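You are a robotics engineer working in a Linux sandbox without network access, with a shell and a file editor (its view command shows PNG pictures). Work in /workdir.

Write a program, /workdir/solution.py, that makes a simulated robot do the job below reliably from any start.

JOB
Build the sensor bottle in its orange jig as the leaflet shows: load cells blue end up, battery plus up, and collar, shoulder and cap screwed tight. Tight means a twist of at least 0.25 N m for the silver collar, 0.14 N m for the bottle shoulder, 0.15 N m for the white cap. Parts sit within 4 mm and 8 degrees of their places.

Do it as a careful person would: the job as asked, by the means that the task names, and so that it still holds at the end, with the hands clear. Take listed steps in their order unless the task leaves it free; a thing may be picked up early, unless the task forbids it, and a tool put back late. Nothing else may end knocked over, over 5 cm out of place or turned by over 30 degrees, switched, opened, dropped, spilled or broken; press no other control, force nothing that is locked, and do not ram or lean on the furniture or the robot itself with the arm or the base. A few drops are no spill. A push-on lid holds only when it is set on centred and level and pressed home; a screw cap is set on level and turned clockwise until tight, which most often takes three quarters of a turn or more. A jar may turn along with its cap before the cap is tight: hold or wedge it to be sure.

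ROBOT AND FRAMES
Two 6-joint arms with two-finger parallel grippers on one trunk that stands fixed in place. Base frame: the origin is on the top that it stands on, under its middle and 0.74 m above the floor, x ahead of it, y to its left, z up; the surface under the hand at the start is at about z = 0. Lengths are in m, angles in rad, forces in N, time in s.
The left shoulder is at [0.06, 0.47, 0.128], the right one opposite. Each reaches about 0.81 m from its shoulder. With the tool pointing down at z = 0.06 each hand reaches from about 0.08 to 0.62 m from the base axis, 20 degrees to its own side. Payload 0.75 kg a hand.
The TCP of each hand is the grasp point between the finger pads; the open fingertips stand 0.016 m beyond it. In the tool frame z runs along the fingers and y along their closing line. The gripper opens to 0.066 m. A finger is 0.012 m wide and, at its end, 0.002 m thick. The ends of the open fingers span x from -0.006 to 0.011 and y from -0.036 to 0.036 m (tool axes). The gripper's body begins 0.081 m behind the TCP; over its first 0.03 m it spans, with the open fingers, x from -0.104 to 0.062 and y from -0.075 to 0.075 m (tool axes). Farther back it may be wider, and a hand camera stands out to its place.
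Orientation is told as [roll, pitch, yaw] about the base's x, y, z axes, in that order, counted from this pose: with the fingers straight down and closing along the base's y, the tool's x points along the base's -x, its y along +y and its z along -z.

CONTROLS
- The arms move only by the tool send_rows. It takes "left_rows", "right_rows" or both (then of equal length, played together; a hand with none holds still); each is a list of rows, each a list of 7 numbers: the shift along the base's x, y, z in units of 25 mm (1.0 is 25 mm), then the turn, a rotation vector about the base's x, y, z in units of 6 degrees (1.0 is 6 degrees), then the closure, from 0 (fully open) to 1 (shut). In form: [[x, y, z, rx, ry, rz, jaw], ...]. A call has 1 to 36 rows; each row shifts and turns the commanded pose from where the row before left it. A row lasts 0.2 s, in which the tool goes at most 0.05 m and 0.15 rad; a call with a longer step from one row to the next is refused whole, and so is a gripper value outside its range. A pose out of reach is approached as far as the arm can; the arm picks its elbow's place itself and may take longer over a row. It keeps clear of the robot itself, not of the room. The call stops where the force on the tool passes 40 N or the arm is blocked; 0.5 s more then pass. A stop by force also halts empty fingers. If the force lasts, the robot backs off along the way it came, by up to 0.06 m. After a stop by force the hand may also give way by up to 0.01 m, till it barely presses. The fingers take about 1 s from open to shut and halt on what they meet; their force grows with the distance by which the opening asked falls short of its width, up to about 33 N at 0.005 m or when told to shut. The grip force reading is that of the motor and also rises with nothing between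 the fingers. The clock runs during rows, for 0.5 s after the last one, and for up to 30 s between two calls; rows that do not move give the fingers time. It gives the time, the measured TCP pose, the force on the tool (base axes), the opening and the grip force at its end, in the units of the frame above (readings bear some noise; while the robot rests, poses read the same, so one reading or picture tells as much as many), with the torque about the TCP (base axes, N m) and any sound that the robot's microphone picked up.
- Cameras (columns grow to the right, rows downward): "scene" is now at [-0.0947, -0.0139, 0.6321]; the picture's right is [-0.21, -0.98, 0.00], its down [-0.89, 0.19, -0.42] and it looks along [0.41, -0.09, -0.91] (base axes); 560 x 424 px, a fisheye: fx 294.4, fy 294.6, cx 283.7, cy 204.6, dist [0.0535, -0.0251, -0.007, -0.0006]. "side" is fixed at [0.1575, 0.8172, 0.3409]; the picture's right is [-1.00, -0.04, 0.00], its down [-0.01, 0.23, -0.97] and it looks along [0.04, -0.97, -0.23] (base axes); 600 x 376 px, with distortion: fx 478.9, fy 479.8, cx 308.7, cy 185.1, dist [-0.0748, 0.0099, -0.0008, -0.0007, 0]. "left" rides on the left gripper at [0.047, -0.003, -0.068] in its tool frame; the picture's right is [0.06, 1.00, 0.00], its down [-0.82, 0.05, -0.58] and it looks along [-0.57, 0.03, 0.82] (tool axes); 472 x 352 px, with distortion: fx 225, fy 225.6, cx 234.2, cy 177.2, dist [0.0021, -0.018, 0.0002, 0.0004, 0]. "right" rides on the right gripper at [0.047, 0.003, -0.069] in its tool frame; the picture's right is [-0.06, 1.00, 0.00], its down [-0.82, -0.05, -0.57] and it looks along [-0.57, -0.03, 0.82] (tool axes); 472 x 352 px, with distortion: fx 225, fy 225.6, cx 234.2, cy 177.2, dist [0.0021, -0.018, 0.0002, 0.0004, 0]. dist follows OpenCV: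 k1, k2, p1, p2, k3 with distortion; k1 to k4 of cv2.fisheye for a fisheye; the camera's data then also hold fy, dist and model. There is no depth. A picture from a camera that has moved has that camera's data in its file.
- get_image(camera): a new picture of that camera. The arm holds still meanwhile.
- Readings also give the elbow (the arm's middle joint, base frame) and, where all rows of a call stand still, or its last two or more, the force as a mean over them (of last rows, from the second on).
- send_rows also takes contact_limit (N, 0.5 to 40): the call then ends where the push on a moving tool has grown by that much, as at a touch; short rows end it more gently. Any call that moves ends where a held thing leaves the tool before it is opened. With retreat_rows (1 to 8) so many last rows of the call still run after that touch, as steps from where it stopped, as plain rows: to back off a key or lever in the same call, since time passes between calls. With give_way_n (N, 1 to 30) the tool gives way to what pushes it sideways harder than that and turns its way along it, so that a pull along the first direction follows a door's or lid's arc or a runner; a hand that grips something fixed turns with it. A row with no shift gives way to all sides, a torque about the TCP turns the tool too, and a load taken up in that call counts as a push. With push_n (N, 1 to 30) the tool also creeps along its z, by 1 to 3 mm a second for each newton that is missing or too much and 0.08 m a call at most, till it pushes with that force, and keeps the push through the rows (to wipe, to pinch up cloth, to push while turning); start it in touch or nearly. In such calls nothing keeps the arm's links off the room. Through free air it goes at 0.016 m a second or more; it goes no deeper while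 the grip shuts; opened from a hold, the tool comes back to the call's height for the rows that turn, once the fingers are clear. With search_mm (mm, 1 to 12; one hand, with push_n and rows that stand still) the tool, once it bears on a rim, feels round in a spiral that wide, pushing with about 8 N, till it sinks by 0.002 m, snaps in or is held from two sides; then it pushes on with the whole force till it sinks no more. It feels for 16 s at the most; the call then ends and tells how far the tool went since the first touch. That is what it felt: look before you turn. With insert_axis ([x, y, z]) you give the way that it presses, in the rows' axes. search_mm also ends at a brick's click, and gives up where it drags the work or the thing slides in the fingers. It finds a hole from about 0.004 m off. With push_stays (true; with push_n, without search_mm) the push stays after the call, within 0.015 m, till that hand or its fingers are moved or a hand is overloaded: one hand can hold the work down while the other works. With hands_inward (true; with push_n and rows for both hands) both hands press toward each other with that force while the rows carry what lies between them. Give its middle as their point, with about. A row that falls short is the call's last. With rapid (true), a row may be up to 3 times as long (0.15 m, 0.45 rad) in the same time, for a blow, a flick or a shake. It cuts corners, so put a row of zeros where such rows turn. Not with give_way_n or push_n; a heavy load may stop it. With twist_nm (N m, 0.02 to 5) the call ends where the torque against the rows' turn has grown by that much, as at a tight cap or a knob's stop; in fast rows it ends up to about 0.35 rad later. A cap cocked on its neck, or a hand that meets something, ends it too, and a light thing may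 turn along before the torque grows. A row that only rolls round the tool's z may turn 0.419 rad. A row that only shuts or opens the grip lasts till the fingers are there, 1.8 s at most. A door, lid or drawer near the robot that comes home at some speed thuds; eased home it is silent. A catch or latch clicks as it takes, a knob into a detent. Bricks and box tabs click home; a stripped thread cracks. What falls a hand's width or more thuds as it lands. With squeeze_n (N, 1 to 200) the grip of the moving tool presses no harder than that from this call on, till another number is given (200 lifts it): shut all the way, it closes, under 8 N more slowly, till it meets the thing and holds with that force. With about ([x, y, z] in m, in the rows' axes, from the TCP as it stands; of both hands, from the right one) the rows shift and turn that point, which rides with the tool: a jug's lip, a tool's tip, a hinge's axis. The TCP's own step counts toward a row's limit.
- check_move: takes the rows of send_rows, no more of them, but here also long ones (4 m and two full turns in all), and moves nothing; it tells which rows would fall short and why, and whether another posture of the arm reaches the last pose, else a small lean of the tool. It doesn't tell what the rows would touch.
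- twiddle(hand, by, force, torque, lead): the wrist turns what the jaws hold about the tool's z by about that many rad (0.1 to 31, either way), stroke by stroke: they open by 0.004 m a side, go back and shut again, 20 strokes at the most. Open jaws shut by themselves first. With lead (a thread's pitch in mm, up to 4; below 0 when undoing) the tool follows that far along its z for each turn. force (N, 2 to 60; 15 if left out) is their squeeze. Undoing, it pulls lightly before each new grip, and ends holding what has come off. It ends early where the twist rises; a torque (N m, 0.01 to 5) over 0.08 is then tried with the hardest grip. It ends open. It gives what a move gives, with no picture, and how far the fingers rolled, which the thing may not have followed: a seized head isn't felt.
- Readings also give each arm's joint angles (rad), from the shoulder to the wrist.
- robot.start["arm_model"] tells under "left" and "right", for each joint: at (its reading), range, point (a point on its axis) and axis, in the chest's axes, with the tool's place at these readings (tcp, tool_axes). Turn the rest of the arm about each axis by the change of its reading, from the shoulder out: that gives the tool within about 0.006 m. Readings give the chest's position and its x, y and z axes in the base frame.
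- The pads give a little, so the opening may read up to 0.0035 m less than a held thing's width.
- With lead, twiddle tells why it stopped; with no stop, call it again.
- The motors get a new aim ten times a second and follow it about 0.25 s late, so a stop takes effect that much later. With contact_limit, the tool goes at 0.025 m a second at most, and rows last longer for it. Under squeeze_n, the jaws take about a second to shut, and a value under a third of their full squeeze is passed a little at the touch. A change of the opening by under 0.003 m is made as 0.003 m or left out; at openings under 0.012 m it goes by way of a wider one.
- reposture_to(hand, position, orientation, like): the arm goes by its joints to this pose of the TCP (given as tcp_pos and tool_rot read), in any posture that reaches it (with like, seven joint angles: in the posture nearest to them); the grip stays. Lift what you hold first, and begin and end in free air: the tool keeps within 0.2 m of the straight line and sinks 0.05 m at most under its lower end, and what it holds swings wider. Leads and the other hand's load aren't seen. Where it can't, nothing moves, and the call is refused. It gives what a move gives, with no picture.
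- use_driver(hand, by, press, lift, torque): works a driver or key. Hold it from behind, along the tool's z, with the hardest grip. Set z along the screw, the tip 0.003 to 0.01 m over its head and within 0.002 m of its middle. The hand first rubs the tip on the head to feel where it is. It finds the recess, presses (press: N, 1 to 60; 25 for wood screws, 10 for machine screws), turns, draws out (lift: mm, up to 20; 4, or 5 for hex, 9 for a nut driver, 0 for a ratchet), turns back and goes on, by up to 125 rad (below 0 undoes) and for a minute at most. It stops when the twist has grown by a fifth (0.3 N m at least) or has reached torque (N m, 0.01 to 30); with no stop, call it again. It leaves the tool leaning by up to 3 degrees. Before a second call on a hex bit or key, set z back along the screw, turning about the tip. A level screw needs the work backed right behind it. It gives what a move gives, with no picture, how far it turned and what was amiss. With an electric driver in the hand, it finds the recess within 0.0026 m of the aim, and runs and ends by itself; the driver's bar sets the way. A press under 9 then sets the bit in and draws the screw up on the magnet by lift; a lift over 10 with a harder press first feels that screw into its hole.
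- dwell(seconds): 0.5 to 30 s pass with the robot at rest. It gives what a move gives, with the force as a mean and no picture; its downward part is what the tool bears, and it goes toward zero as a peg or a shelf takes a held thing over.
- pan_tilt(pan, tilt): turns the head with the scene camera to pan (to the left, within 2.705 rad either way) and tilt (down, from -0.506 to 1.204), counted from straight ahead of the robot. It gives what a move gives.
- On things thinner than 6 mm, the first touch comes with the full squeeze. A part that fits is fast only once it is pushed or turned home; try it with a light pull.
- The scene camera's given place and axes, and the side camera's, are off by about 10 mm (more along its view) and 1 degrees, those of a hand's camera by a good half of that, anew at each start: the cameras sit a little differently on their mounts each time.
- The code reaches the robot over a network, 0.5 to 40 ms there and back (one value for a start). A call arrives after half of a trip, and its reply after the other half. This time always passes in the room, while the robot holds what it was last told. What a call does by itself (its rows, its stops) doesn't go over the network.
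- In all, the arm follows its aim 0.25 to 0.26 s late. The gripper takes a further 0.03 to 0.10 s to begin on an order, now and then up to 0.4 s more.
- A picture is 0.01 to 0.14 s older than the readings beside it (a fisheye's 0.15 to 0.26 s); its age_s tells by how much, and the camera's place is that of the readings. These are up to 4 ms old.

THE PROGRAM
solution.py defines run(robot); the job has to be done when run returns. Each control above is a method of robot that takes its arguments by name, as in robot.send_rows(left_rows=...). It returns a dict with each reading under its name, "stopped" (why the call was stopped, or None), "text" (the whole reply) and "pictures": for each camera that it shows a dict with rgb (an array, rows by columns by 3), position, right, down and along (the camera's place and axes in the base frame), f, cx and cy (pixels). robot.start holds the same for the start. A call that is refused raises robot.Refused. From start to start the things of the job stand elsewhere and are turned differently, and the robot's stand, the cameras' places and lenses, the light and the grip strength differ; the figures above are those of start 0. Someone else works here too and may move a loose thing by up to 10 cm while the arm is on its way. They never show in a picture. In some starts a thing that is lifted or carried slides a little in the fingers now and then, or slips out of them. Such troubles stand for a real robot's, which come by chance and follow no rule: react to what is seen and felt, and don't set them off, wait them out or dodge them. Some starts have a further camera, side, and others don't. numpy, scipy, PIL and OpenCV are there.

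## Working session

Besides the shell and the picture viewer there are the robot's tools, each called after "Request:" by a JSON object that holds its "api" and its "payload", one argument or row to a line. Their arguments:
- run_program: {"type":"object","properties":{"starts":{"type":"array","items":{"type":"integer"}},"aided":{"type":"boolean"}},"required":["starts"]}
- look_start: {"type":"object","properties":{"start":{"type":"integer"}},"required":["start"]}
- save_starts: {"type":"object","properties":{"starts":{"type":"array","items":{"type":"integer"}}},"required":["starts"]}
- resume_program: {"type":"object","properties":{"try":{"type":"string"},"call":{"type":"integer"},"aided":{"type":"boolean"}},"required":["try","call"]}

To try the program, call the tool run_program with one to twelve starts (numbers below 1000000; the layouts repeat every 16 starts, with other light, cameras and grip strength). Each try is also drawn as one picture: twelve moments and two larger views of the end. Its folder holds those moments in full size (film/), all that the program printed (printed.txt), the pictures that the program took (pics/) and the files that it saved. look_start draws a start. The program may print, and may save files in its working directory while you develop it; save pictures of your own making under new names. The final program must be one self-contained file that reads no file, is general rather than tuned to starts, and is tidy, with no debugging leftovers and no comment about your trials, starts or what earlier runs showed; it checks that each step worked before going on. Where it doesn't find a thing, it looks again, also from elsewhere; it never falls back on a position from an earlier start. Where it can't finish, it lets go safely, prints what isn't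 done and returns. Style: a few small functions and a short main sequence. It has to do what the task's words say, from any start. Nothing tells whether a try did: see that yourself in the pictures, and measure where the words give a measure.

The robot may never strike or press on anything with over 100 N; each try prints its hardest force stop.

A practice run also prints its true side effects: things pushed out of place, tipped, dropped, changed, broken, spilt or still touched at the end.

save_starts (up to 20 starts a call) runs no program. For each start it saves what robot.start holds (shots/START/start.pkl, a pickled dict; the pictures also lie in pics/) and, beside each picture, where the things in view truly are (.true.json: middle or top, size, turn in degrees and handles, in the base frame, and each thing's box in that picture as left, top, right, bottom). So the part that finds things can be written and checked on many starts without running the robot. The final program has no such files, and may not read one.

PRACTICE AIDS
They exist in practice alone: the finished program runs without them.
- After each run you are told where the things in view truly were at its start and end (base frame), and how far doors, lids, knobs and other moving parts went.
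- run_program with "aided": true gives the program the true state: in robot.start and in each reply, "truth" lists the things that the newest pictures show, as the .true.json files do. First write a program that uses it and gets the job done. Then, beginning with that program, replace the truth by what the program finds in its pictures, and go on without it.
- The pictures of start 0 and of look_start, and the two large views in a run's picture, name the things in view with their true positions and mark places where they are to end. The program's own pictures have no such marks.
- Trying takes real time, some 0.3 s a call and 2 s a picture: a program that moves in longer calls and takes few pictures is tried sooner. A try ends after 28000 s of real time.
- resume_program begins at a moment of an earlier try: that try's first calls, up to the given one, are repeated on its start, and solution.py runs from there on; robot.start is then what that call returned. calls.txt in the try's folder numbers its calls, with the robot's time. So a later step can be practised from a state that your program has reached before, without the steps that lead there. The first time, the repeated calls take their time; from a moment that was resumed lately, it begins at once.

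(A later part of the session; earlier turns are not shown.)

```bash
cd /workdir/dev && wc -l *.py && cat build.sh && cat a_base.py && cat g_grips.py
```

```text
  149 a_base.py
  272 b_vis.py
   98 c_shapes.py
   19 crop.py
   91 d_calib.py
   46 dry.py
  143 e_arm.py
  110 f_plan.py
  154 g_grips.py
  109 h_find.py
  172 i_bench.py
  217 j_steps.py
   57 k_main.py
   15 mont.py
    9 off.py
   30 plan_all.py
   11 plan_early.py
   41 t0.py
    6 t4.py
   11 t5.py
   10 t6.py
   10 t7.py
   16 t8.py
   15 t9.py
   76 tools.py
   81 z_debug.py
 1968 total
#!/bin/bash
# build.sh [extra files]
cd /workdir/dev; cat [a-k]_*.py "$@" > /workdir/solution.py
python -m py_compile /workdir/solution.py
"""Builds the sensor bottle in its jig with two arms.

Every part has a small 3D model.  The models are fitted to the edges in the hand cameras'
pictures, which tells where a part and its place truly are; the arms are then corrected
until the two line up.  Lengths are in metres, poses are 4 x 4 matrices.
"""
from collections import namedtuple
from functools import cache
from itertools import product

import cv2
import numpy as np
from scipy.ndimage import maximum_filter
from scipy.optimize import linear_sum_assignment
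from scipy.spatial import cKDTree
from scipy.spatial.transform import Rotation

MM = 0.001
DEG = np.pi / 180
X, Y, Z = np.eye(3)
TOOL_DOWN = np.diag([-1.0, 1.0, -1.0])


# ---------------------------------------------------------------- poses

def pose(shift=(0, 0, 0), turn=(0, 0, 0)):
    """A pose from a shift and a rotation vector or matrix."""
    T = np.eye(4)
    T[:3, :3] = turn if np.ndim(turn) == 2 else cv2.Rodrigues(np.array(turn, float))[0]
    T[:3, 3] = shift
    return T


def inv(T):
    return pose(-T[:3, :3].T @ T[:3, 3], T[:3, :3].T)


def apply(T, points):
    return np.asarray(points) @ T[:3, :3].T + T[:3, 3]


def rotvec(R):
    return Rotation.from_matrix(R[:3, :3]).as_rotvec()


def gap(A, B):
    """The shift and the turn that take pose A to pose B."""
    return np.r_[B[:3, 3] - A[:3, 3], rotvec(B[:3, :3] @ A[:3, :3].T)]


def moved(T, step):
    """Pose T after a shift and a turn about its own origin."""
    return pose(T[:3, 3] + step[:3], pose(turn=step[3:])[:3, :3] @ T[:3, :3])


def norm(v):
    return np.linalg.norm(v, axis=-1)


def unit(v):
    return v / (norm(v)[..., None] + 1e-12)


def raised(T, height):
    return pose(Z * height) @ T


def angle_about(axis, a, b):
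    """The turn about the axis that takes direction a toward direction b."""
    return np.arctan2(axis @ np.cross(a, b), a @ b - (a @ axis) * (b @ axis))


def tool_pose(reading, side):
    R = Rotation.from_euler("xyz", reading[side + "_tool_rot"]).as_matrix()
    return pose(reading[side + "_tcp_pos"], R @ TOOL_DOWN)


class Chain:
    """The kinematics of one arm."""

    def __init__(self, start, side):
        model = start["arm_model"][side]
        used = [i for i, axis in enumerate(model["axis"]) if any(axis)]
        chest = np.array(start["chest position"])
        self.zero = np.array(model["at"])[used]
        self.range = np.array(model["range"])[used]
        self.points = np.array(model["point"])[used] + chest
        self.axes = unit(np.array(model["axis"])[used])
        R = Rotation.from_matrix(np.array(model["tool_axes"]).T).as_matrix()
        self.tool = pose(model["tcp"] + chest, R)
        self.shoulder = self.points[1]

    def links(self, q):
        """How the links have moved from where the model tells them."""
        T, result = np.eye(4), []
        for axis, point, angle in zip(self.axes, self.points, q - self.zero):
            link = pose(turn=axis * angle)
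            link[:3, 3] = point - link[:3, :3] @ point
            T = T @ link
            result.append(T)
        return np.array(result)

    def forward(self, q):
        return self.links(q)[-1] @ self.tool

    def joint_axes(self, q):
        """A point on each joint's axis, and its direction."""
        links = self.links(q)
        return (np.einsum("nij,nj->ni", links[:, :3, :3], self.points) + links[:, :3, 3],
                np.einsum("nij,nj->ni", links[:, :3, :3], self.axes))

    def jacobian(self, q, point):
        """How each joint shifts this point of the tool, and turns the tool."""
        points, axes = self.joint_axes(q)
        return np.c_[np.cross(axes, point - points), axes].T

    def levers(self, q):
        """The lever by which the hand's weight works on each joint."""
        return self.jacobian(q, apply(self.forward(q), [0, 0, -0.1]))[2]

    def inverse(self, goal, forward=None, rounds=3):
        """The joint angles at which forward() gives this pose of the tool, or None."""
        aim = goal
        for _ in range(rounds - 1):
            q = self.ideal_inverse(aim)
            if q is None:
                return None
            aim = goal @ inv((forward or self.forward)(q)) @ aim
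        return self.ideal_inverse(aim)

    def ideal_inverse(self, goal):
        def turned(*joints):
            return np.linalg.multi_dot([np.eye(3)] + [pose(turn=axes[i] * turns[i])[:3, :3] for i in joints])

        axes, turns, z = self.axes, np.zeros(6), self.tool[:3, 2]
        shoulder, elbow, wrist = self.points[[1, 2, 4]]
        whole = goal @ inv(self.tool)
        upper, fore, reach = elbow - shoulder, wrist - elbow, apply(whole, wrist) - shoulder
        bend = (reach @ reach - upper @ upper - fore @ fore) / (2 * norm(upper) * norm(fore))
        if abs(bend) >= 1:
            return None
        turns[0] = angle_about(axes[0], wrist - shoulder, reach)
        turns[2] = np.arccos(bend) - angle_about(axes[2], upper, fore)
        turns[1] = angle_about(axes[1], upper + turned(2) @ fore, reach @ turned(0))
        rest = turned(0, 1, 2).T @ whole[:3, :3]
        turns[3] = angle_about(axes[3], z, rest @ z)
        turns[4] = angle_about(axes[4], z, rest @ z @ turned(3))
        turns[5] = angle_about(axes[5], axes[4], rest @ axes[4] @ turned(3, 4))
        return (self.zero + turns + np.pi) % (2 * np.pi) - np.pi


# ---------------------------------------------------------------- choosing arms and grips

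class Grip:
    """One way to pinch a kind of part.  Its grasps differ only by turns under which the part looks the same."""

    def __init__(self, width, gape, tilt, cost, grasps):
        self.width, self.gape, self.tilt, self.cost, self.grasps = width, gape, tilt, cost, grasps


def grips(width, gape, height, holds, sides=(0,), alike=15, off_axis=0, cost=0):
    """Grips of this width at this height of a part, in millimetres and degrees.

    Each hold is the hand's tilt toward its camera's side and the point of the fingers (x, z) that
    lies on the part's axis; the first hold is preferred.
    """
    for rank, (tilt, x, z) in enumerate(holds):
        hand = pose(Z * height * MM, -Y * tilt * DEG) @ pose(turn=TOOL_DOWN) @ pose(-np.array([x, 0, z]) * MM)
        for side in sides:
            grasps = [pose(X * off_axis * MM, Z * (side + yaw) * DEG) @ hand for yaw in range(0, 360, alike)]
            yield Grip(width, gape, tilt, cost + 0.12 * rank, grasps)


GRIPS = {
    "weight": [*grips(14, 30, 104, [(tilt, 3, 9) for tilt in (10, 0, 20, 30, 40)])],
    "cell": [*grips(12, 20, 57, [(-4, 8, 11), (-12, 6, 11), (22, 0.5, 11), (30, 1, 11), (-20, 6, 11),
                                 (40, 1.5, 11), (-30, 5, 11), (50, 2, 11)], alike=180)],
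    "pad": [*grips(7.5, 13, 85, [(tilt, 3, 12.5) for tilt in (5, 0, 10, -5, 15, -10, -15, 20)], (90, 270), 360, 2)],
    "collar": [*grips(50, 66, 20, [(0, 1, 8), (15, 3, 8), (30, 3, 8), (45, 3, 8)])],
    "board": [*grips(30.6, 39, 10, [(tilt, 3, 12) for tilt in (0, 10, 20, 30, 40)])],
    "battery": [*grips(24.2, 40, 16.5, [(tilt, 3, 13) for tilt in (0, 10, 20, 30, 40)])],
    "shoulder": [*grips(25.8, 42, 70, [(0, 1, 7), (20, 3, 10), (74, 4, 10), (-64, 2, 10), (82, 4, 10), (-74, 2, 10),
                                       (56, 4, 10), (-56, 2, 10), (95, 5, 10), (-95, -1, 10), (109, 7.5, 10)]),
                 *grips(61.6, 66, 16, [(tilt, 3, 10) for tilt in (109, -109, 90, -90, 128, -128, 75, -143)], cost=0.7)],
    "ring": [*grips(42.4, 58, 5, [(tilt, 3, 13.5) for tilt in (0, 10, 20, 30, 40)])],
    "cap": [*grips(33.6, 50, 9, [(0, 1, 11), (15, 3, 11), (30, 3, 11), (45, 3, 11)])],
}
LYING = pose([-0.0373, 0, 0.0379], Y * 109 * DEG)


class Place:
    """Where a part rests, and on or in what.

    The part has to rise by the depth to come free, and comes and goes by way of the gate.
    It is let go the drop above its rest.  On a thread, it needs the twist to be tight.
    """

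    def __init__(self, T, depth=0.008, holder=None, way_out=Z * 0.012, drop=0, thread=(0, 0, 0)):
        self.T, self.depth, self.holder, self.drop = T, depth, holder, drop
        self.twist, self.turns, self.sink = thread
        self.release, self.hover = raised(T, drop), raised(T, depth + 0.008)
        self.gate = pose(way_out) @ self.hover


def best_grasp(space, place, grip):
    """The cost and the grasp with which the arm is best at ease at this place."""
    arm, gape, rated, best = space.arm, grip.gape, [], (np.inf, None)
    if place.twist and abs(grip.tilt) > 50:
        return best
    for grasp in grip.grasps:
        if apply(place.release @ grasp, hand_cloud(gape)[0][::10])[:, 2].min() < 0:
            continue
        postures = []
        for T in (place.release, place.gate, place.hover):
            postures.append(arm.calibration.joints(T @ grasp, 2))
            if strain(postures[-1]) is None:
                break
        else:
            rated.append((max(map(strain, postures)), postures, grasp))
    for cost, postures, grasp in sorted(rated, key=lambda entry: entry[0]):
        if cost >= best[0] - 0.1:
            break
        if space.room(postures[0], gape) > 0.7 * MM:
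            rooms = [space.room(q, gape) for q in postures]
            cost += 1.5 * np.exp(-min(rooms) / 0.003) + np.exp(-rooms[1] / 0.01)
            if min(rooms) > 0.7 * MM and cost < best[0]:
                best = cost, grasp
    return best


def free_spots(bench, part, count=5):
    """Well spread points on the table that lie clear of all other things, best for both arms first."""
    grid = np.mgrid[-0.1:0.5:0.02, -0.4:0.4:0.02, 0:1].reshape(3, -1).T
    others = np.concatenate([thing.cloud for thing in bench.things if thing is not part])
    clear = cKDTree(others[others[:, 2] < 0.15] * [1, 1, 0]).query(grid)[0]
    far = np.array([norm((grid - arm.chain.shoulder)[:, :2]) for arm in bench.arms])
    worth = np.minimum(clear, 0.1) - 0.5 * np.maximum(far.max(0), 0.52) - 1e3 * (clear < 0.05)
    worth -= np.maximum(0, 0.12 - grid[:, 0]) + 2 * np.maximum(0, 0.3 - far.min(0))
    spots = []
    for _ in range(count):
        spots.append(grid[worth.argmax()])
        worth -= norm(grid - spots[-1]) < 0.07
    return spots


def stopovers(bench, part):
    """Places where the part can wait for another grip or the other arm."""
    if part.kind in bench.slots:
        return bench.free_slots(part.kind)
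    places = [Place(pose(spot)) for spot in free_spots(bench, part)]
    if part.T[2, 2] < 0.5:
        places += [Place(place.T @ turn @ LYING) for place in places[:3] for turn in QUARTERS]
    return places


Leg = namedtuple("Leg", "arm grip take put place")


class Planner:
    """Finds out how one part is best moved."""

    STOPOVER = 1.5

    def __init__(self, bench, part):
        self.bench, self.part, self.ease = bench, part, cache(best_grasp)
        self.spaces = [Space(bench, arm, [part, *bench.arms]) for arm in bench.arms]

    def leg(self, source, goal, limit):
        """The cost and the best leg from one place to another, if there is one that costs less than the limit."""
        found = None
        for grip, space in product(GRIPS[self.part.kind], self.spaces):
            if grip.cost < limit and grip.cost + self.ease(space, source, grip)[0] < limit:
                (taking, take), (putting, put) = self.ease(space, source, grip), self.ease(space, goal, grip)
                if grip.cost + taking + putting < limit:
                    limit, found = grip.cost + taking + putting, Leg(space.arm, grip, take, put, goal)
        return limit, found

    def first_leg(self, target):
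        """The first leg of the easiest way to the target."""
        costs, firsts = {place: np.inf for place in [target, *stopovers(self.bench, self.part)]}, {}
        place, spent = self.part.place, 0
        while place is not target:
            for goal in costs:
                before = spent + self.STOPOVER * (goal is not target)
                cost, leg = self.leg(place, goal, min(costs[goal], costs[target]) - before)
                if leg:
                    costs[goal], firsts[goal] = before + cost, firsts.get(place, leg)
            place = min(costs, key=costs.get)
            spent = costs.pop(place)
            if spent == np.inf:
                raise Setback(f"no way to bring the {self.part.kind} to its place")
        note("plan", None, None, self.part.kind, spent, describe(firsts[target], target))
        return firsts[target]


def next_pair(bench, kind):
    """Pairs the waiting parts of this kind with the free slots.  Returns the most awkward pair."""
    slots = bench.free_slots(kind)
    parts = [part for part in bench.all(kind) if part.place not in bench.slots[kind]]
    planners = [Planner(bench, part) for part in parts]
    costs = np.array([[planner.leg(planner.part.place, slot, 8)[0] for slot in slots] for planner in planners])
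    row, column = max(zip(*linear_sum_assignment(costs)), key=costs.__getitem__)
    return parts[row], slots[column]
```

```bash
cd /workdir/dev && cat j_steps.py k_main.py z_debug.py t6.py
```

```text
# ---------------------------------------------------------------- taking and putting

STANDING = spread([6, 6, 1], [0.5, 0.5, 0.5])
ROLLING = spread([6, 6, 1], [1, 1, 8])
IN_SOCKET = spread([4, 4, 1], [5, 5, 6])
SEATED = spread([2, 2, 0.7], [0.4, 0.4, 1])
PECKS = [0.35 * MM * np.sqrt(i) * np.array([np.cos(2.4 * i), np.sin(2.4 * i), 0]) for i in range(14)]


def in_fingers(arm, scale=1.0):
    """How a held part may lie otherwise than thought: it slides and swivels between the pads."""
    A = lever_arm(arm.tool[:3, :3] @ (arm.held.in_hand[:3, 3] - [0, 0, 0.01]))
    return A @ spread([1.5, 0.8, 1.5], [1.5, 3, 2], arm.tool[:3, :3]) @ A.T * scale ** 2


def spot(bench, arm, part, doubt, reach):
    """Finds the part near where it is thought to be.  If it does not fit there, tries round about."""
    view, thought, best = arm.look(), part.T, None
    rng = np.random.default_rng(0)
    for step in [np.zeros(6), *rng.multivariate_normal(np.zeros(6), doubt * (reach / 12) ** 2, reach)]:
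        part.T = moved(thought, step)
        body = bench.see(arm, {part: doubt}, reach, view)[part]
        best = max(best or body, body, key=lambda body: body.match * body.count)
        if best.match > 0.8:
            break
    part.T = best.place
    body = bench.see(arm, {part: doubt}, 4, view)[part]
    note("spot", view, [body, *arm.finger_bodies()], part.kind, gap(thought, body.place))
    part.T = body.place if body.match > 0.45 else thought
    return body.match > 0.45


def pinch(arm, part, grasp):
    """Comes down on the part and shuts the fingers on it."""
    note("lowered", None, None, arm.lower(part.T @ grasp, within=0.8) / MM, gap(arm.tool, part.T @ grasp))
    part.in_hand = inv(arm.tool) @ part.T
    arm.grip(0)
    arm.held = part
    note("gripped", None, None, arm.width)
    feel_hold(arm)


def feel_hold(arm):
    if not -3.5 < arm.width - arm.held.grip.width < 2.5:
        raise Setback(f"the fingers do not hold the {arm.held.kind}")


def back_out(arm, place):
    """Lifts the hand from a place and takes it out by the gate."""
    start = arm.tool
    for T in (place.hover, place.gate) if place.holder else (place.gate,):
        arm.go(pose(T[:3, 3] - place.T[:3, 3]) @ start, 4)


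def lookout(bench, arm, tool):
    """A posture a little behind this pose of the tool, as far as there is room."""
    space = Space(bench, arm)
    for back in (0.04, 0.02):
        q = arm.calibration.joints(tool @ pose(-Z * back))
        if strain(q) is not None and space.room(q, arm.width) > 8 * MM:
            return q
    return arm.joints(tool)


def take(bench, arm, part, grasp):
    place = part.place
    doubt = IN_SOCKET if place.holder else STANDING if part.T[2, 2] > 0.5 else ROLLING
    bench.park(bench.other(arm))
    arm.grip(part.grip.gape)
    bench.travel(arm, lookout(bench, arm, place.gate @ grasp))
    if not spot(bench, arm, part, doubt, 20):
        raise Setback(f"the {part.kind} is not where it was")
    arm.go(raised(part.T, 0.018) @ grasp, 2)
    spot(bench, arm, part, doubt, 6)
    pinch(arm, part, grasp)
    part.place = None
    back_out(arm, place)
    feel_hold(arm)


def line_up(bench, arm, place, scale=0.5):
    """Looks at the held part and its holder together.  Returns the pose that the part is to take."""
    part, holder = arm.held, place.holder
    feel_hold(arm)
    doubts = {holder: SEATED} if holder else {}
    bodies = bench.see(arm, {**doubts, part: in_fingers(arm, scale)}, 4 + round(4 * scale))
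    note("line_up", bodies[part].view, [*bodies.values(), *arm.finger_bodies()], *[x for t, b in bodies.items() if b.cov is not None for x in (t.kind, gap(b.view.T @ b.prior, b.place))])
    part.in_hand = arm.calibration.mount @ bodies[part].T
    return bodies[holder].place @ inv(holder.T) @ place.T if holder else place.T


def put(bench, arm, place):
    """Sets the held part into its place.  Where it meets the rim, it is tried again a little aside."""
    part = arm.held
    bench.travel(arm, arm.joints(place.gate @ inv(part.in_hand)))
    line_up(bench, arm, place, 1)
    for offset in PECKS:
        arm.go(raised(place.hover, 0.003) @ inv(part.in_hand), 2)
        seat = line_up(bench, arm, place)
        goal, foot = seat @ pose(offset) @ inv(part.in_hand), part.in_hand[:3, 3]
        arm.lower(raised(goal, place.depth + MM), foot)
        note("mouth", None, None, gap(seat, arm.tool @ part.in_hand))
        floor = place.drop or -4 * MM
        height = floor + arm.lower(raised(goal, floor), foot, 1.5)
        note("PECK", None, None, part.kind, "height %.1f" % (height / MM), gap(seat, arm.tool @ part.in_hand), arm.reply[arm.side + "_force"])
        if height < place.drop + 3 * MM:
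            seen = gap(line_up(bench, arm, place), arm.tool @ part.in_hand)
            note("BOTTOM", None, None, seen)
            if seen[2] < place.drop + 4 * MM:
                return
    raise Setback(f"the {part.kind} does not go into its place")


def let_go(arm, place):
    part, arm.held = arm.held, None
    arm.go(raised(arm.tool, 0.0005), 0.4)
    arm.grip(part.grip.gape)
    back_out(arm, place)


def check_seat(bench, arm, part, place):
    """Looks whether the part rests in its place."""
    part.T = place.T
    if place.holder and not spot(bench, arm, part, IN_SOCKET, 6):
        raise Setback(f"the {part.kind} is not in its place")
    miss = gap(place.T, part.T)
    note("PLACED", None, None, part.kind, miss, truth(part.kind, place.T[:3, 3] + Z * 0.03), truth("frame"))
    part.T, part.place = place.T, place


def carry(bench, part, leg):
    part.grip = leg.grip
    take(bench, leg.arm, part, leg.take)
    part.in_hand = part.in_hand @ leg.take @ inv(leg.put)
    put(bench, leg.arm, leg.place)
    let_go(leg.arm, leg.place)
    check_seat(bench, leg.arm, part, leg.place)


def recover(bench, part):
    for arm in bench.arms:
        if arm.held:
            arm.held = None
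            arm.grip(max(part.grip.gape, arm.width + 5))
        if norm(arm.q - PARKED) > 0.1:
            arm.go(raised(arm.tool, 0.02), 4)
            arm.look()
            bench.park(arm)
    if part.place and part.place.holder:
        return
    if part.kind not in LOOKS:
        raise Setback(f"the {part.kind} is lost")
    find(bench, part.kind, part)


def install(bench, part, target):
    """Brings the part to its place, by as many legs and tries as it takes."""
    setbacks = 0
    while part.place is not target:
        try:
            carry(bench, part, Planner(bench, part).first_leg(target))
        except Setback as setback:
            note("SETBACK", None, None, setback, truth(part.kind, part.T[:3, 3]))
            setbacks += 1
            if setbacks > 2:
                raise
            recover(bench, part)
    if target.twist:
        tighten(bench, part)


# ---------------------------------------------------------------- screwing

def turn_stroke(arm, needed, twists):
    """Turns the held part clockwise as far as the wrist goes.  Returns whether it has become tight.

    The twist readings are added to the list; their median is the friction of wrist and thread.
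    """
    start, extra = len(twists), 0
    while arm.spin * (arm.q[5] + arm.lead[5]) < 2.75:
        arm.roll(3 * DEG if len(twists) < start + 2 or extra > 0.08 else 10 * DEG)
        feel_hold(arm)
        twists.append(arm.twist)
        extra = twists[-1] - np.median([0.12] * 5 + twists)
        if min(twists[-2:]) - np.median([0.12] * 5 + twists) > needed + 0.05:
            return True
    return False


def tighten(bench, part):
    """Screws the part down stroke by stroke, each with a fresh and centred grip."""
    place, part.grip, twists, turned = part.place, GRIPS[part.kind][0], [], 0
    eases = {space.arm: best_grasp(space, place, part.grip) for space in Planner(bench, part).spaces}
    arm = min(eases, key=lambda arm: eases[arm][0] + 0.3 * (norm(arm.q - PARKED) < 0.1))
    bench.park(bench.other(arm))
    arm.grip(part.grip.gape)
    for _ in range(8):
        q = arm.joints(raised(part.T, 0.02) @ part.grip.grasps[0])
        bench.travel(arm, np.r_[q[:5], -2.7 * arm.spin])
        spot(bench, arm, part, SEATED, 6)
        part.T = pose(part.T[:3, 3])
        pinch(arm, part, pose(turn=Z * angle_about(Z, Y, arm.tool[:3, 1])) @ part.grip.grasps[0])
        n, start = len(twists), arm.q[5]
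        tight = turn_stroke(arm, place.twist, twists)
        note("stroke", None, None, part.kind, np.round(np.array(twists[n:]) * 100).astype(int), part.T[:3, 3] / MM, arm.tool[:3, 3] / MM)
        turned += arm.spin * (arm.q[5] - start)
        let_go(arm, Place(part.T, 0))
        part.T = raised(place.T, -place.sink * min(turned / place.turns / (2 * np.pi), 1))
        if tight:
            seat = part.T
            spot(bench, arm, part, spread([2, 2, 3], [0.4, 0.4, 1]), 6)
            note("TIGHT", None, None, part.kind, "turns", turned / 2 / np.pi, gap(seat, part.T), truth(part.kind), truth("frame"))
            part.T = seat
            return
    raise Setback(f"the {part.kind} does not get tight")


# ---------------------------------------------------------------- the job

def frame_slots(frame):
    """The places for the weight, the load cells and the pads."""
    floor = raised(frame.T, 0.0265)
    slots = {"weight": [Place(floor, 0.0995, frame, drop=0.006)]}
    for kind, radius in (("cell", CELL_RADIUS), ("pad", PAD_RADIUS)):
        slots[kind] = [Place(floor @ turn @ pose(X * radius * MM), 0.0155, frame, (floor @ turn)[:3, 0] * 0.03, 0.005)
                       for turn in QUARTERS]
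    return slots


STACK = [
    ("collar", 0.1225, 0.016, "frame", dict(thread=(0.25, 3, 0.005))),
    ("board", 0.1416, 0.005, "collar", {}),
    ("battery", 0.1434, 0.011, "board", {}),
    ("shoulder", 0.1295, 0.0375, "collar", dict(thread=(0.14, 2, 0.006), way_out=Z * 0.004)),
    ("ring", 0.1817, 0.021, "shoulder", {}),
    ("cap", 0.1967, 0.006, "shoulder", dict(thread=(0.15, 2, 0.006))),
]


def build(bench, to_do):
    """Does the leaflet's steps in their order, and strikes each off the list."""
    frame = bench.one("frame")
    bench.slots = bench.slots or frame_slots(frame)
    for kind in bench.slots:
        while bench.free_slots(kind):
            install(bench, *next_pair(bench, kind))
            checkpoint(bench, kind)  # dev
        to_do.remove(kind)
    for kind, height, depth, holder, extras in STACK:
        if bench.all(kind) and bench.one(kind).place.holder: to_do.remove(kind); continue  # dev
        part = find(bench, kind, *bench.all(kind))
        install(bench, part, Place(raised(frame.T, height), depth, bench.one(holder), **extras))
        to_do.remove(kind)
        checkpoint(bench, kind)  # dev


def run(robot):
    robot = Spy(robot)  # dev
    bench, to_do = Bench(robot), ["weight", "cell", "pad", *(step[0] for step in STACK)]
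    try:
        for arm in bench.arms:
            arm.follow([np.r_[arm.q[0], PARKED[1:]], PARKED])
        survey(bench)
        for arm in bench.arms:
            calibrate(bench, arm)
        checkpoint(bench, "calibrated")  # dev
        build(bench, to_do)
    except (Setback, robot.Refused) as setback:
        log("GAVE UP", setback)  # dev
        print(f"Stopped, as {setback}.  Not done: {', '.join(to_do)}.")
    for arm in bench.arms:
        bench.park(arm)


# ================================================================ development hooks
import pickle, time, os
np.set_printoptions(precision=1, suppress=True, linewidth=200)
DBG = dict(calls=0, n=0, t0=time.time(), truth=None)
LOG = open("log.txt", "w")
def fmt(a):
    if isinstance(a, np.ndarray) and a.shape == (6,): return "[%s mm %s deg]" % (np.round(a[:3] / MM, 1), np.round(a[3:] / DEG, 1))
    if isinstance(a, (float, np.floating)): return "%.2f" % a
    return str(a)
def log(*a):
    LOG.write("%4d " % DBG["calls"] + " ".join(fmt(x) for x in a) + "\n"); LOG.flush()
def overlay(view, bodies, sc=2):
    im = np.clip(255 * (np.clip(view.rgb, 0, 255) / 255) ** 0.8, 0, 255).astype(np.uint8)[..., ::-1]
    im = cv2.resize(im, None, fx=sc, fy=sc, interpolation=cv2.INTER_CUBIC)
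    for k, (b, e) in enumerate([x for x in zip(bodies, outline(view, bodies, 4)) if x[1] is not None]):
        for u in view.project(apply(b.T, e[0])) if len(e[0]) else []:
            u = (u + .5) * sc - .5
            cv2.circle(im, (int(round(u[0])), int(round(u[1]))), 1, [(0, 255, 255), (255, 0, 255), (255, 255, 0), (0, 0, 255)][k % 4], -1)
    return im if view.fisheye else im[::-1, ::-1].copy()
def note(tag, view=None, bodies=None, *a):
    if view is not None:
        os.makedirs("ov", exist_ok=True)
        cv2.imwrite("ov/%04d%s.jpg" % (DBG["calls"], a[0] if tag == "search" else ""), overlay(view, bodies))
        a = a + tuple("%.2f/%d" % (b.match, b.count) for b in bodies if b.cov is not None)
    log(tag, *a)
class Spy:
    def __init__(self, robot):
        self.robot, self.start, self.Refused = robot, robot.start, robot.Refused
        DBG["truth"] = robot.start.get("truth")
    def __getattr__(self, name):
        if name.startswith("__"): raise AttributeError(name)
        f = getattr(self.robot, name)
        def call(**kw):
            r = f(**kw); DBG["calls"] += 1
            if name == "get_image" and r.get("truth"): DBG["truth"] = r["truth"]
            if r.get("stopped"): log("STOPPED", name, r["stopped"])
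            return r
        return call
def truth(word, near=None):
    T = DBG["truth"] or []
    T = T["things"] if isinstance(T, dict) else T
    L = [t for t in T if word in t["name"]]
    if near is not None: L = sorted(L, key=lambda t: norm(np.array(t["centre"]) - near))[:1]
    return [(t["centre"], t.get("yaw"), t.get("tilt")) for t in L]
def checkpoint(bench, tag):
    robot = bench.robot
    bench.robot = None
    for a in bench.arms: a.robot = None
    def plain(x):
        if isinstance(x, (Thing, Arm, Calibration, Chain, Bench, Place, Grip)):
            if id(x) not in ids:
                ids[id(x)] = len(objs); objs.append(None)
                objs[ids[id(x)]] = (type(x).__name__, {k: plain(v) for k, v in x.__dict__.items() if k != "mesh"})
            return ("@", ids[id(x)])
        if isinstance(x, list): return [plain(v) for v in x]
        if isinstance(x, dict): return {k: plain(v) for k, v in x.items()}
        return x
    ids, objs = {}, []
    plain(bench)
    pickle.dump((DBG["calls"], objs), open("state_%d.pkl" % DBG["calls"], "wb"))
    bench.robot = robot
    for a in bench.arms: a.robot = robot
    log("=== checkpoint", tag, "real %.0f s" % (time.time() - DBG["t0"]))
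def restore(path, robot):
    DBG["calls"], objs = pickle.load(open(path, "rb"))
    made = [globals()[n].__new__(globals()[n]) for n, _ in objs]
    def live(x):
        if isinstance(x, tuple) and len(x) == 2 and isinstance(x[0], str) and x[0] == "@": return made[x[1]]
        if isinstance(x, list): return [live(v) for v in x]
        if isinstance(x, dict): return {k: live(v) for k, v in x.items()}
        return x
    for m, (n, d) in zip(made, objs):
        m.__dict__.update({k: live(v) for k, v in d.items()})
        if n == "Thing": m.mesh = mesh_of(m.kind)
        if n in ("Arm", "Bench"): m.robot = robot
    return made[0]
def describe(leg, target):
    arm, grip, take, put, place = leg
    return "%s w%.0f t%d -> %s" % (arm.side, grip.width, grip.tilt, "direct" if place is target else "%s %s" % (np.round(place.T[:2, 3] / MM).astype(int), "up" if place.T[2, 2] > 0.5 else "lying"))

def run(robot):
    robot = Spy(robot)
    bench = restore("/workdir/runs/038_start2/state_ring701.pkl", robot)
    for part, target in top_steps(bench):
        if part.kind != "cap":
            continue
        install(bench, part, target)
        checkpoint(bench, part.kind + str(DBG["calls"]))
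    for arm in bench.arms: bench.park(arm)
```

```bash
cd /workdir/dev && cat e_arm.py f_plan.py
```

```text
# ---------------------------------------------------------------- moving an arm

class Setback(Exception):
    """A step did not work out."""


class Arm:
    """One arm.  Each joint sags and trails its command by a dead band; the moves make up for both."""

    SAG = np.array([0, 39, 30, 80, 60, 0]) / 1000
    BAND = np.array([4, 10, 8, 3, 3.3, 4.4]) / 1000
    ROW = np.r_[[25 * MM] * 3, [6 * DEG] * 3]
    OPEN = 66

    def __init__(self, robot, side):
        self.robot, self.side, self.chain = robot, side, Chain(robot.start, side)
        self.read(robot.start)
        self.lead, self.bias, self.jaw, self.held = np.zeros(6), np.zeros(6), 0.0, None
        self.spin = np.sign(self.chain.axes[5] @ self.chain.tool[:3, 2])
        self.told_mount = inv(tool_pose(robot.start, side)) @ View(robot.start["pictures"][side]).T
        self.calibration = Calibration(self.chain, self.told_mount)

    @property
    def tool(self):
        return self.calibration.tool(self.q)

    def read(self, reply):
        self.reply = reply
        self.q = self.chain.inverse(tool_pose(reply, self.side))
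        self.width = reply[self.side + "_gripper_width"] / MM

    def command(self, aim):
        """The pose to command so that the arm, sagging, comes to these joint angles."""
        return self.chain.forward(aim + self.SAG * self.chain.levers(aim) + self.bias)

    def send(self, aims, **options):
        """Commands these joint angles in turn.  Returns why the arm stopped short, if it did."""
        poses = [self.command(aim) for aim in [self.q + self.lead, *aims]]
        rows = [[*(gap(a, b) / self.ROW), self.jaw] for a, b in zip(poses, poses[1:])]
        for i in range(0, len(rows), 36):
            self.read(self.robot.send_rows(**{self.side + "_rows": rows[i:i + 36]}, **options))
            if self.reply["stopped"]:
                self.lead = np.zeros(6)
                return self.reply["stopped"]
        self.lead = aims[-1] - self.q
        return None

    def follow(self, path, stride=35):
        """Goes through these joint angles, by so many millimetres a row at the most."""
        aims, q, lead = [], self.q, np.clip(self.lead, -self.BAND, self.BAND)
        for goal in path:
            lead = np.where(np.abs(goal - q) > 0.7 * self.BAND + 0.002, np.sign(goal - q) * self.BAND, lead)
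            rows = int(self.sweep(q, goal) / (stride * MM) * 1.4) + 1
            shares = np.linspace(0, 1, rows + 1)[1:]
            shares = 0.6 * shares + 0.4 * (1 - np.cos(np.pi * shares)) / 2
            aims += [q + lead + (goal - q) * share for share in shares]
            q = goal
        stopped = self.send(aims)
        lead = np.clip(self.lead, -self.BAND, self.BAND)
        self.lead, self.bias = lead, 0.9 * (self.bias + self.lead - lead)
        if stopped:
            raise Setback(f"the {self.side} arm stopped: {stopped}")

    def sweep(self, a, b):
        """How far the hand travels between two postures; a turn counts as at a 0.27 m radius."""
        poses = [self.chain.forward(q) for q in np.linspace(a, b, 5)]
        steps = [gap(p, q) for p, q in zip(poses, poses[1:])]
        return 4 * max(max(norm(step[:3]), 0.27 * norm(step[3:])) for step in steps)

    def joints(self, goal):
        q = self.calibration.joints(goal)
        if q is None:
            raise Setback(f"out of the {self.side} arm's reach")
        return q

    def go(self, goal, within=3, stride=12):
        """Takes the tool straight to this pose, till it is within so many millimetres."""
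        for _ in range(4):
            start = self.tool
            step = gap(start, goal)
            if norm(step[:3]) < within * MM and norm(step[3:]) < 0.4 * within * DEG:
                return
            legs = int(norm(step[:3]) / 0.03) + 1
            self.follow([self.joints(moved(start, step * (i + 1) / legs)) for i in range(legs)], stride)

    def lower(self, goal, point=(0, 0, 0), within=0.4):
        """Comes down on this pose in small steps, steering the given point of the tool, till it is
        there or stands on something.  Returns how far above the pose it has stopped.

        The joints that lower the hand never turn back, so only the first has a dead band to cross.
        """
        spot = apply(goal, point)
        slopes = self.chain.jacobian(self.q, spot)
        swing, pressing = slopes[:3, 0], -slopes[2] @ self.lead - np.abs(slopes[2]) @ self.BAND
        for i in range(40):
            tool = self.tool
            miss, turn = spot - apply(tool, point), gap(tool, goal)[3:]
            if miss[2] > -within * MM or pressing > 8 * MM:
                break
            aside, drop = miss @ unit(swing), np.clip(-0.35 * miss[2], 0.8 * MM, 6 * MM)
            if abs(aside) > within * MM and miss[2] > -2.5 * MM and i < 16:
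                drop = 0
            along = np.clip(0.7 * (miss * [1, 1, 0] - aside * unit(swing)), -0.5 * drop, 0.5 * drop)
            turn *= 0.5 * (miss[2] < -5 * MM and norm(turn) > 0.7 * DEG)
            aim = self.lead + self.joints(moved(tool @ pose(point), np.r_[along - Z * drop, turn]) @ inv(pose(point)))
            lead = np.clip(aim[0] - self.q[0], -0.007, 0.007)
            if abs(aside) > 0.75 * within * MM:
                aim[0] += 0.5 * aside / norm(swing) + np.sign(aside) * max(0, 0.003 - np.sign(aside) * lead)
            else:
                aim[0] -= 0.3 * lead
            if self.send([aim]):
                break
            sunk = apply(tool, point)[2] - apply(self.tool, point)[2]
            pressing = max(min(pressing, 0), pressing + drop - 1.15 * max(sunk, 0))
            note("   step", None, None, "h %.1f drop %.1f sunk %.1f pressing %.1f fz %.1f" % (-miss[2] / MM - sunk / MM, drop / MM, sunk / MM, pressing / MM, self.reply[self.side + "_force"][2]))
        return apply(self.tool, point)[2] - spot[2]

    def roll(self, angle):
        """Turns the wrist alone, clockwise as seen from above."""
        steps = np.linspace(0, angle, int(abs(angle) / 0.14) + 2)[1:]
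        self.send([self.q + self.lead + np.eye(6)[5] * self.spin * step for step in steps])

    @property
    def twist(self):
        return self.reply[self.side + "_wrist_torque"][2]

    def grip(self, width, squeeze=200):
        """Sets the opening in millimetres."""
        self.jaw = float(np.clip(1 - width / self.OPEN, 0, 1))
        self.send([self.q + self.lead] * 3, squeeze_n=squeeze)

    def look(self):
        """A picture from the hand's camera, which is placed where the calibration puts it."""
        view = View(self.robot.get_image(camera=self.side)["pictures"][self.side])
        view.T, view.cov = self.calibration.doubt(self.q)
        return view

    def finger_bodies(self, cov=None):
        """The fingers as the hand's camera sees them."""
        T = inv(self.calibration.mount)
        return [Body(Mesh(finger_faces(self.width)), T, cov), Body(Mesh(knuckle_faces(self.width)), T)]


# ---------------------------------------------------------------- keeping clear of things

class Thing:
    """Something on the table: its pose, and for a part, the place where it rests."""

    def __init__(self, kind, T, place=None):
        self.kind, self.T, self.place, self.mesh = kind, T, place, mesh_of(kind)

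    @property
    def cloud(self):
        return apply(self.T, cloud_of(self.kind, SPACING.get(self.kind, 2.5)))


@cache
def mesh_of(kind):
    return Mesh(SHAPES[kind])


@cache
def cloud_of(kind, spacing):
    return mesh_of(kind).cloud(spacing)


@cache
def hand_cloud(width):
    """Points on a hand with this opening, and the room that each of them needs."""
    body = block(0, 0, 76, 150, -111, -81, "finger") + block(-21, 0, 166, 56, -150, -81, "finger")
    body += block(0, 0, 80, 90, -240, -111, "finger") + block(50, 0, 24, 24, -81, -56, "finger")
    knuckles = loft(rectangle(0, width / 2 + 24, -81, 60, 36), rectangle(0, width / 2 + 12.3, -26, 34, 16), "finger")
    clouds = [Mesh(finger_faces(width)).cloud(2.5), Mesh(mirrored(knuckles)).cloud(8), Mesh(body).cloud(16)]
    return np.concatenate(clouds), np.repeat([0, 4 * MM, 8 * MM], [len(cloud) for cloud in clouds])


class Space:
    """What is in one arm's way."""

    def __init__(self, bench, arm, without=()):
        other = bench.other(arm)
        clouds = [thing.cloud for thing in bench.things if thing not in (*without, arm.held)]
        if other not in without:
            clouds.append(apply(other.tool, hand_cloud(other.OPEN)[0]))
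        self.arm, self.tree = arm, cKDTree(np.concatenate(clouds))

    def room(self, q, width, load=None):
        """How near the hand, the points that it carries and the forearm come to anything."""
        points, needs = hand_cloud(round(width))
        if load is not None:
            points, needs = np.r_[points, load], np.r_[needs, np.zeros(len(load))]
        forearm = np.linspace(*self.arm.chain.joint_axes(q)[0][[2, 4]], 8)
        points, needs = apply(self.arm.calibration.tool(q), points), np.r_[needs, [0.04] * 8]
        near = np.r_[self.tree.query(points, distance_upper_bound=0.04)[0],
                     self.tree.query(forearm, distance_upper_bound=0.08)[0]]
        return min(0.03, (np.minimum(near, np.r_[points, forearm][:, 2]) - needs).min())

    def passable(self, a, b, load, ends):
        """Whether the way from posture a to b keeps clear; near the route's ends less room will do."""
        count = int(self.arm.sweep(a, b) / 0.012) + 2
        for q in np.linspace(a, b, count)[np.argsort(np.arange(count) * 0.618 % 1)]:
            tip = self.arm.chain.forward(q)[:3, 3]
            needed = min(0.022, *(0.7 * room + 0.2 * norm(tip - place) for place, room in ends))
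            if self.room(q, self.arm.width, load) < needed:
                return False
        return True

    def route(self, goal):
        """Postures that lead the arm to the goal posture without touching anything."""
        arm, rng = self.arm, np.random.default_rng(0)
        load = apply(arm.held.in_hand, cloud_of(arm.held.kind, 4)) if arm.held else None
        ends = [(arm.chain.forward(q)[:3, 3], self.room(q, arm.width, load)) for q in (arm.q, goal)]
        if self.passable(arm.q, goal, load, ends):
            return [goal]
        exits = [arm.q], [goal]
        for i in range(120):
            found, others = exits[i % 2], exits[1 - i % 2]
            noise = rng.normal(size=6) * [0.2, 0.2, 0.2, 0.2, 0.2, 0.6] * np.clip((i - 5) / 30, 0, 1.5)
            q = found[0] + noise + (0.1 + 0.1 * (i // 2 % 4)) * np.array([0, -1, 0, 0, 0.7, 0])
            q = np.clip(q, LIMITS[0], LIMITS[1])
            if not self.passable(found[0], q, load, ends):
                continue
            found.append(q)
            for other in sorted(others, key=lambda other: norm(other - q))[:3]:
                if self.passable(q, other, load, ends):
                    return [q, other][::1 - 2 * (i % 2)] + [goal]
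        raise Setback(f"the {arm.side} arm finds no free way")


LIMITS = np.array([[-1.2, -1.2, 0.42, -2.4, 0.25, -2.95], [2.7, 1.1, 2.75, 2.4, 2.12, 2.95]])
SPACING = {"frame": 1.5, "cell": 1.5, "pad": 2, "rack": 4, "jig": 4, "leaflet": 6, "scope": 10, "bin": 12,
           "mast": 8, "foot": 8}
FOOT = (placed(lathe([(112, 0), (112, 2.4), (0, 2.4)], "black", steps=8), pose(turn=Z * 22.5 * DEG))
        + block(-138.5, 0, 117, 115, 0, 2.41, "black") + block(-132, 0, 113, 81, 2.4, 50, "black")
        + lathe([(62, 2.4), (62, 78.5), (0, 78.5)], "black", steps=24))
SHAPES.update({
    "leaflet": [([(0, -210, 0), (135, -210, 265), (135, 210, 265), (0, 210, 0)], "white")],
    "scope": block(60, -35, 150, 310, 0, 165, "metal") + block(-15, 0, 1, 185, 42, 145, "black"),
    "bin": block(0, 0, 240, 160, 0, 125, "blue"),
    "mast": lathe([(58, 0), (58, 12), (0, 12)], "black")
    + loft(rectangle(0, 0, 0, 75, 70), rectangle(-190, 0, 600, 60, 55), "black"),
    "foot": FOOT + lathe([(62, 78.5), (62, 170), (0, 170)], "black", steps=24),
})


def strain(q):
    """How near a posture is to the limits of the joints; None beyond them."""
    if q is None or np.any(q < LIMITS[0]) or np.any(q > LIMITS[1]):
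        return None
    left = np.minimum(q - LIMITS[0], LIMITS[1] - q)
    return np.sum(np.clip(1 - left / [0.3, 0.2, 0.3, 1.2, 0.15, 0.8], 0, 1) ** 2) + 0.05 * q[5] ** 2
```

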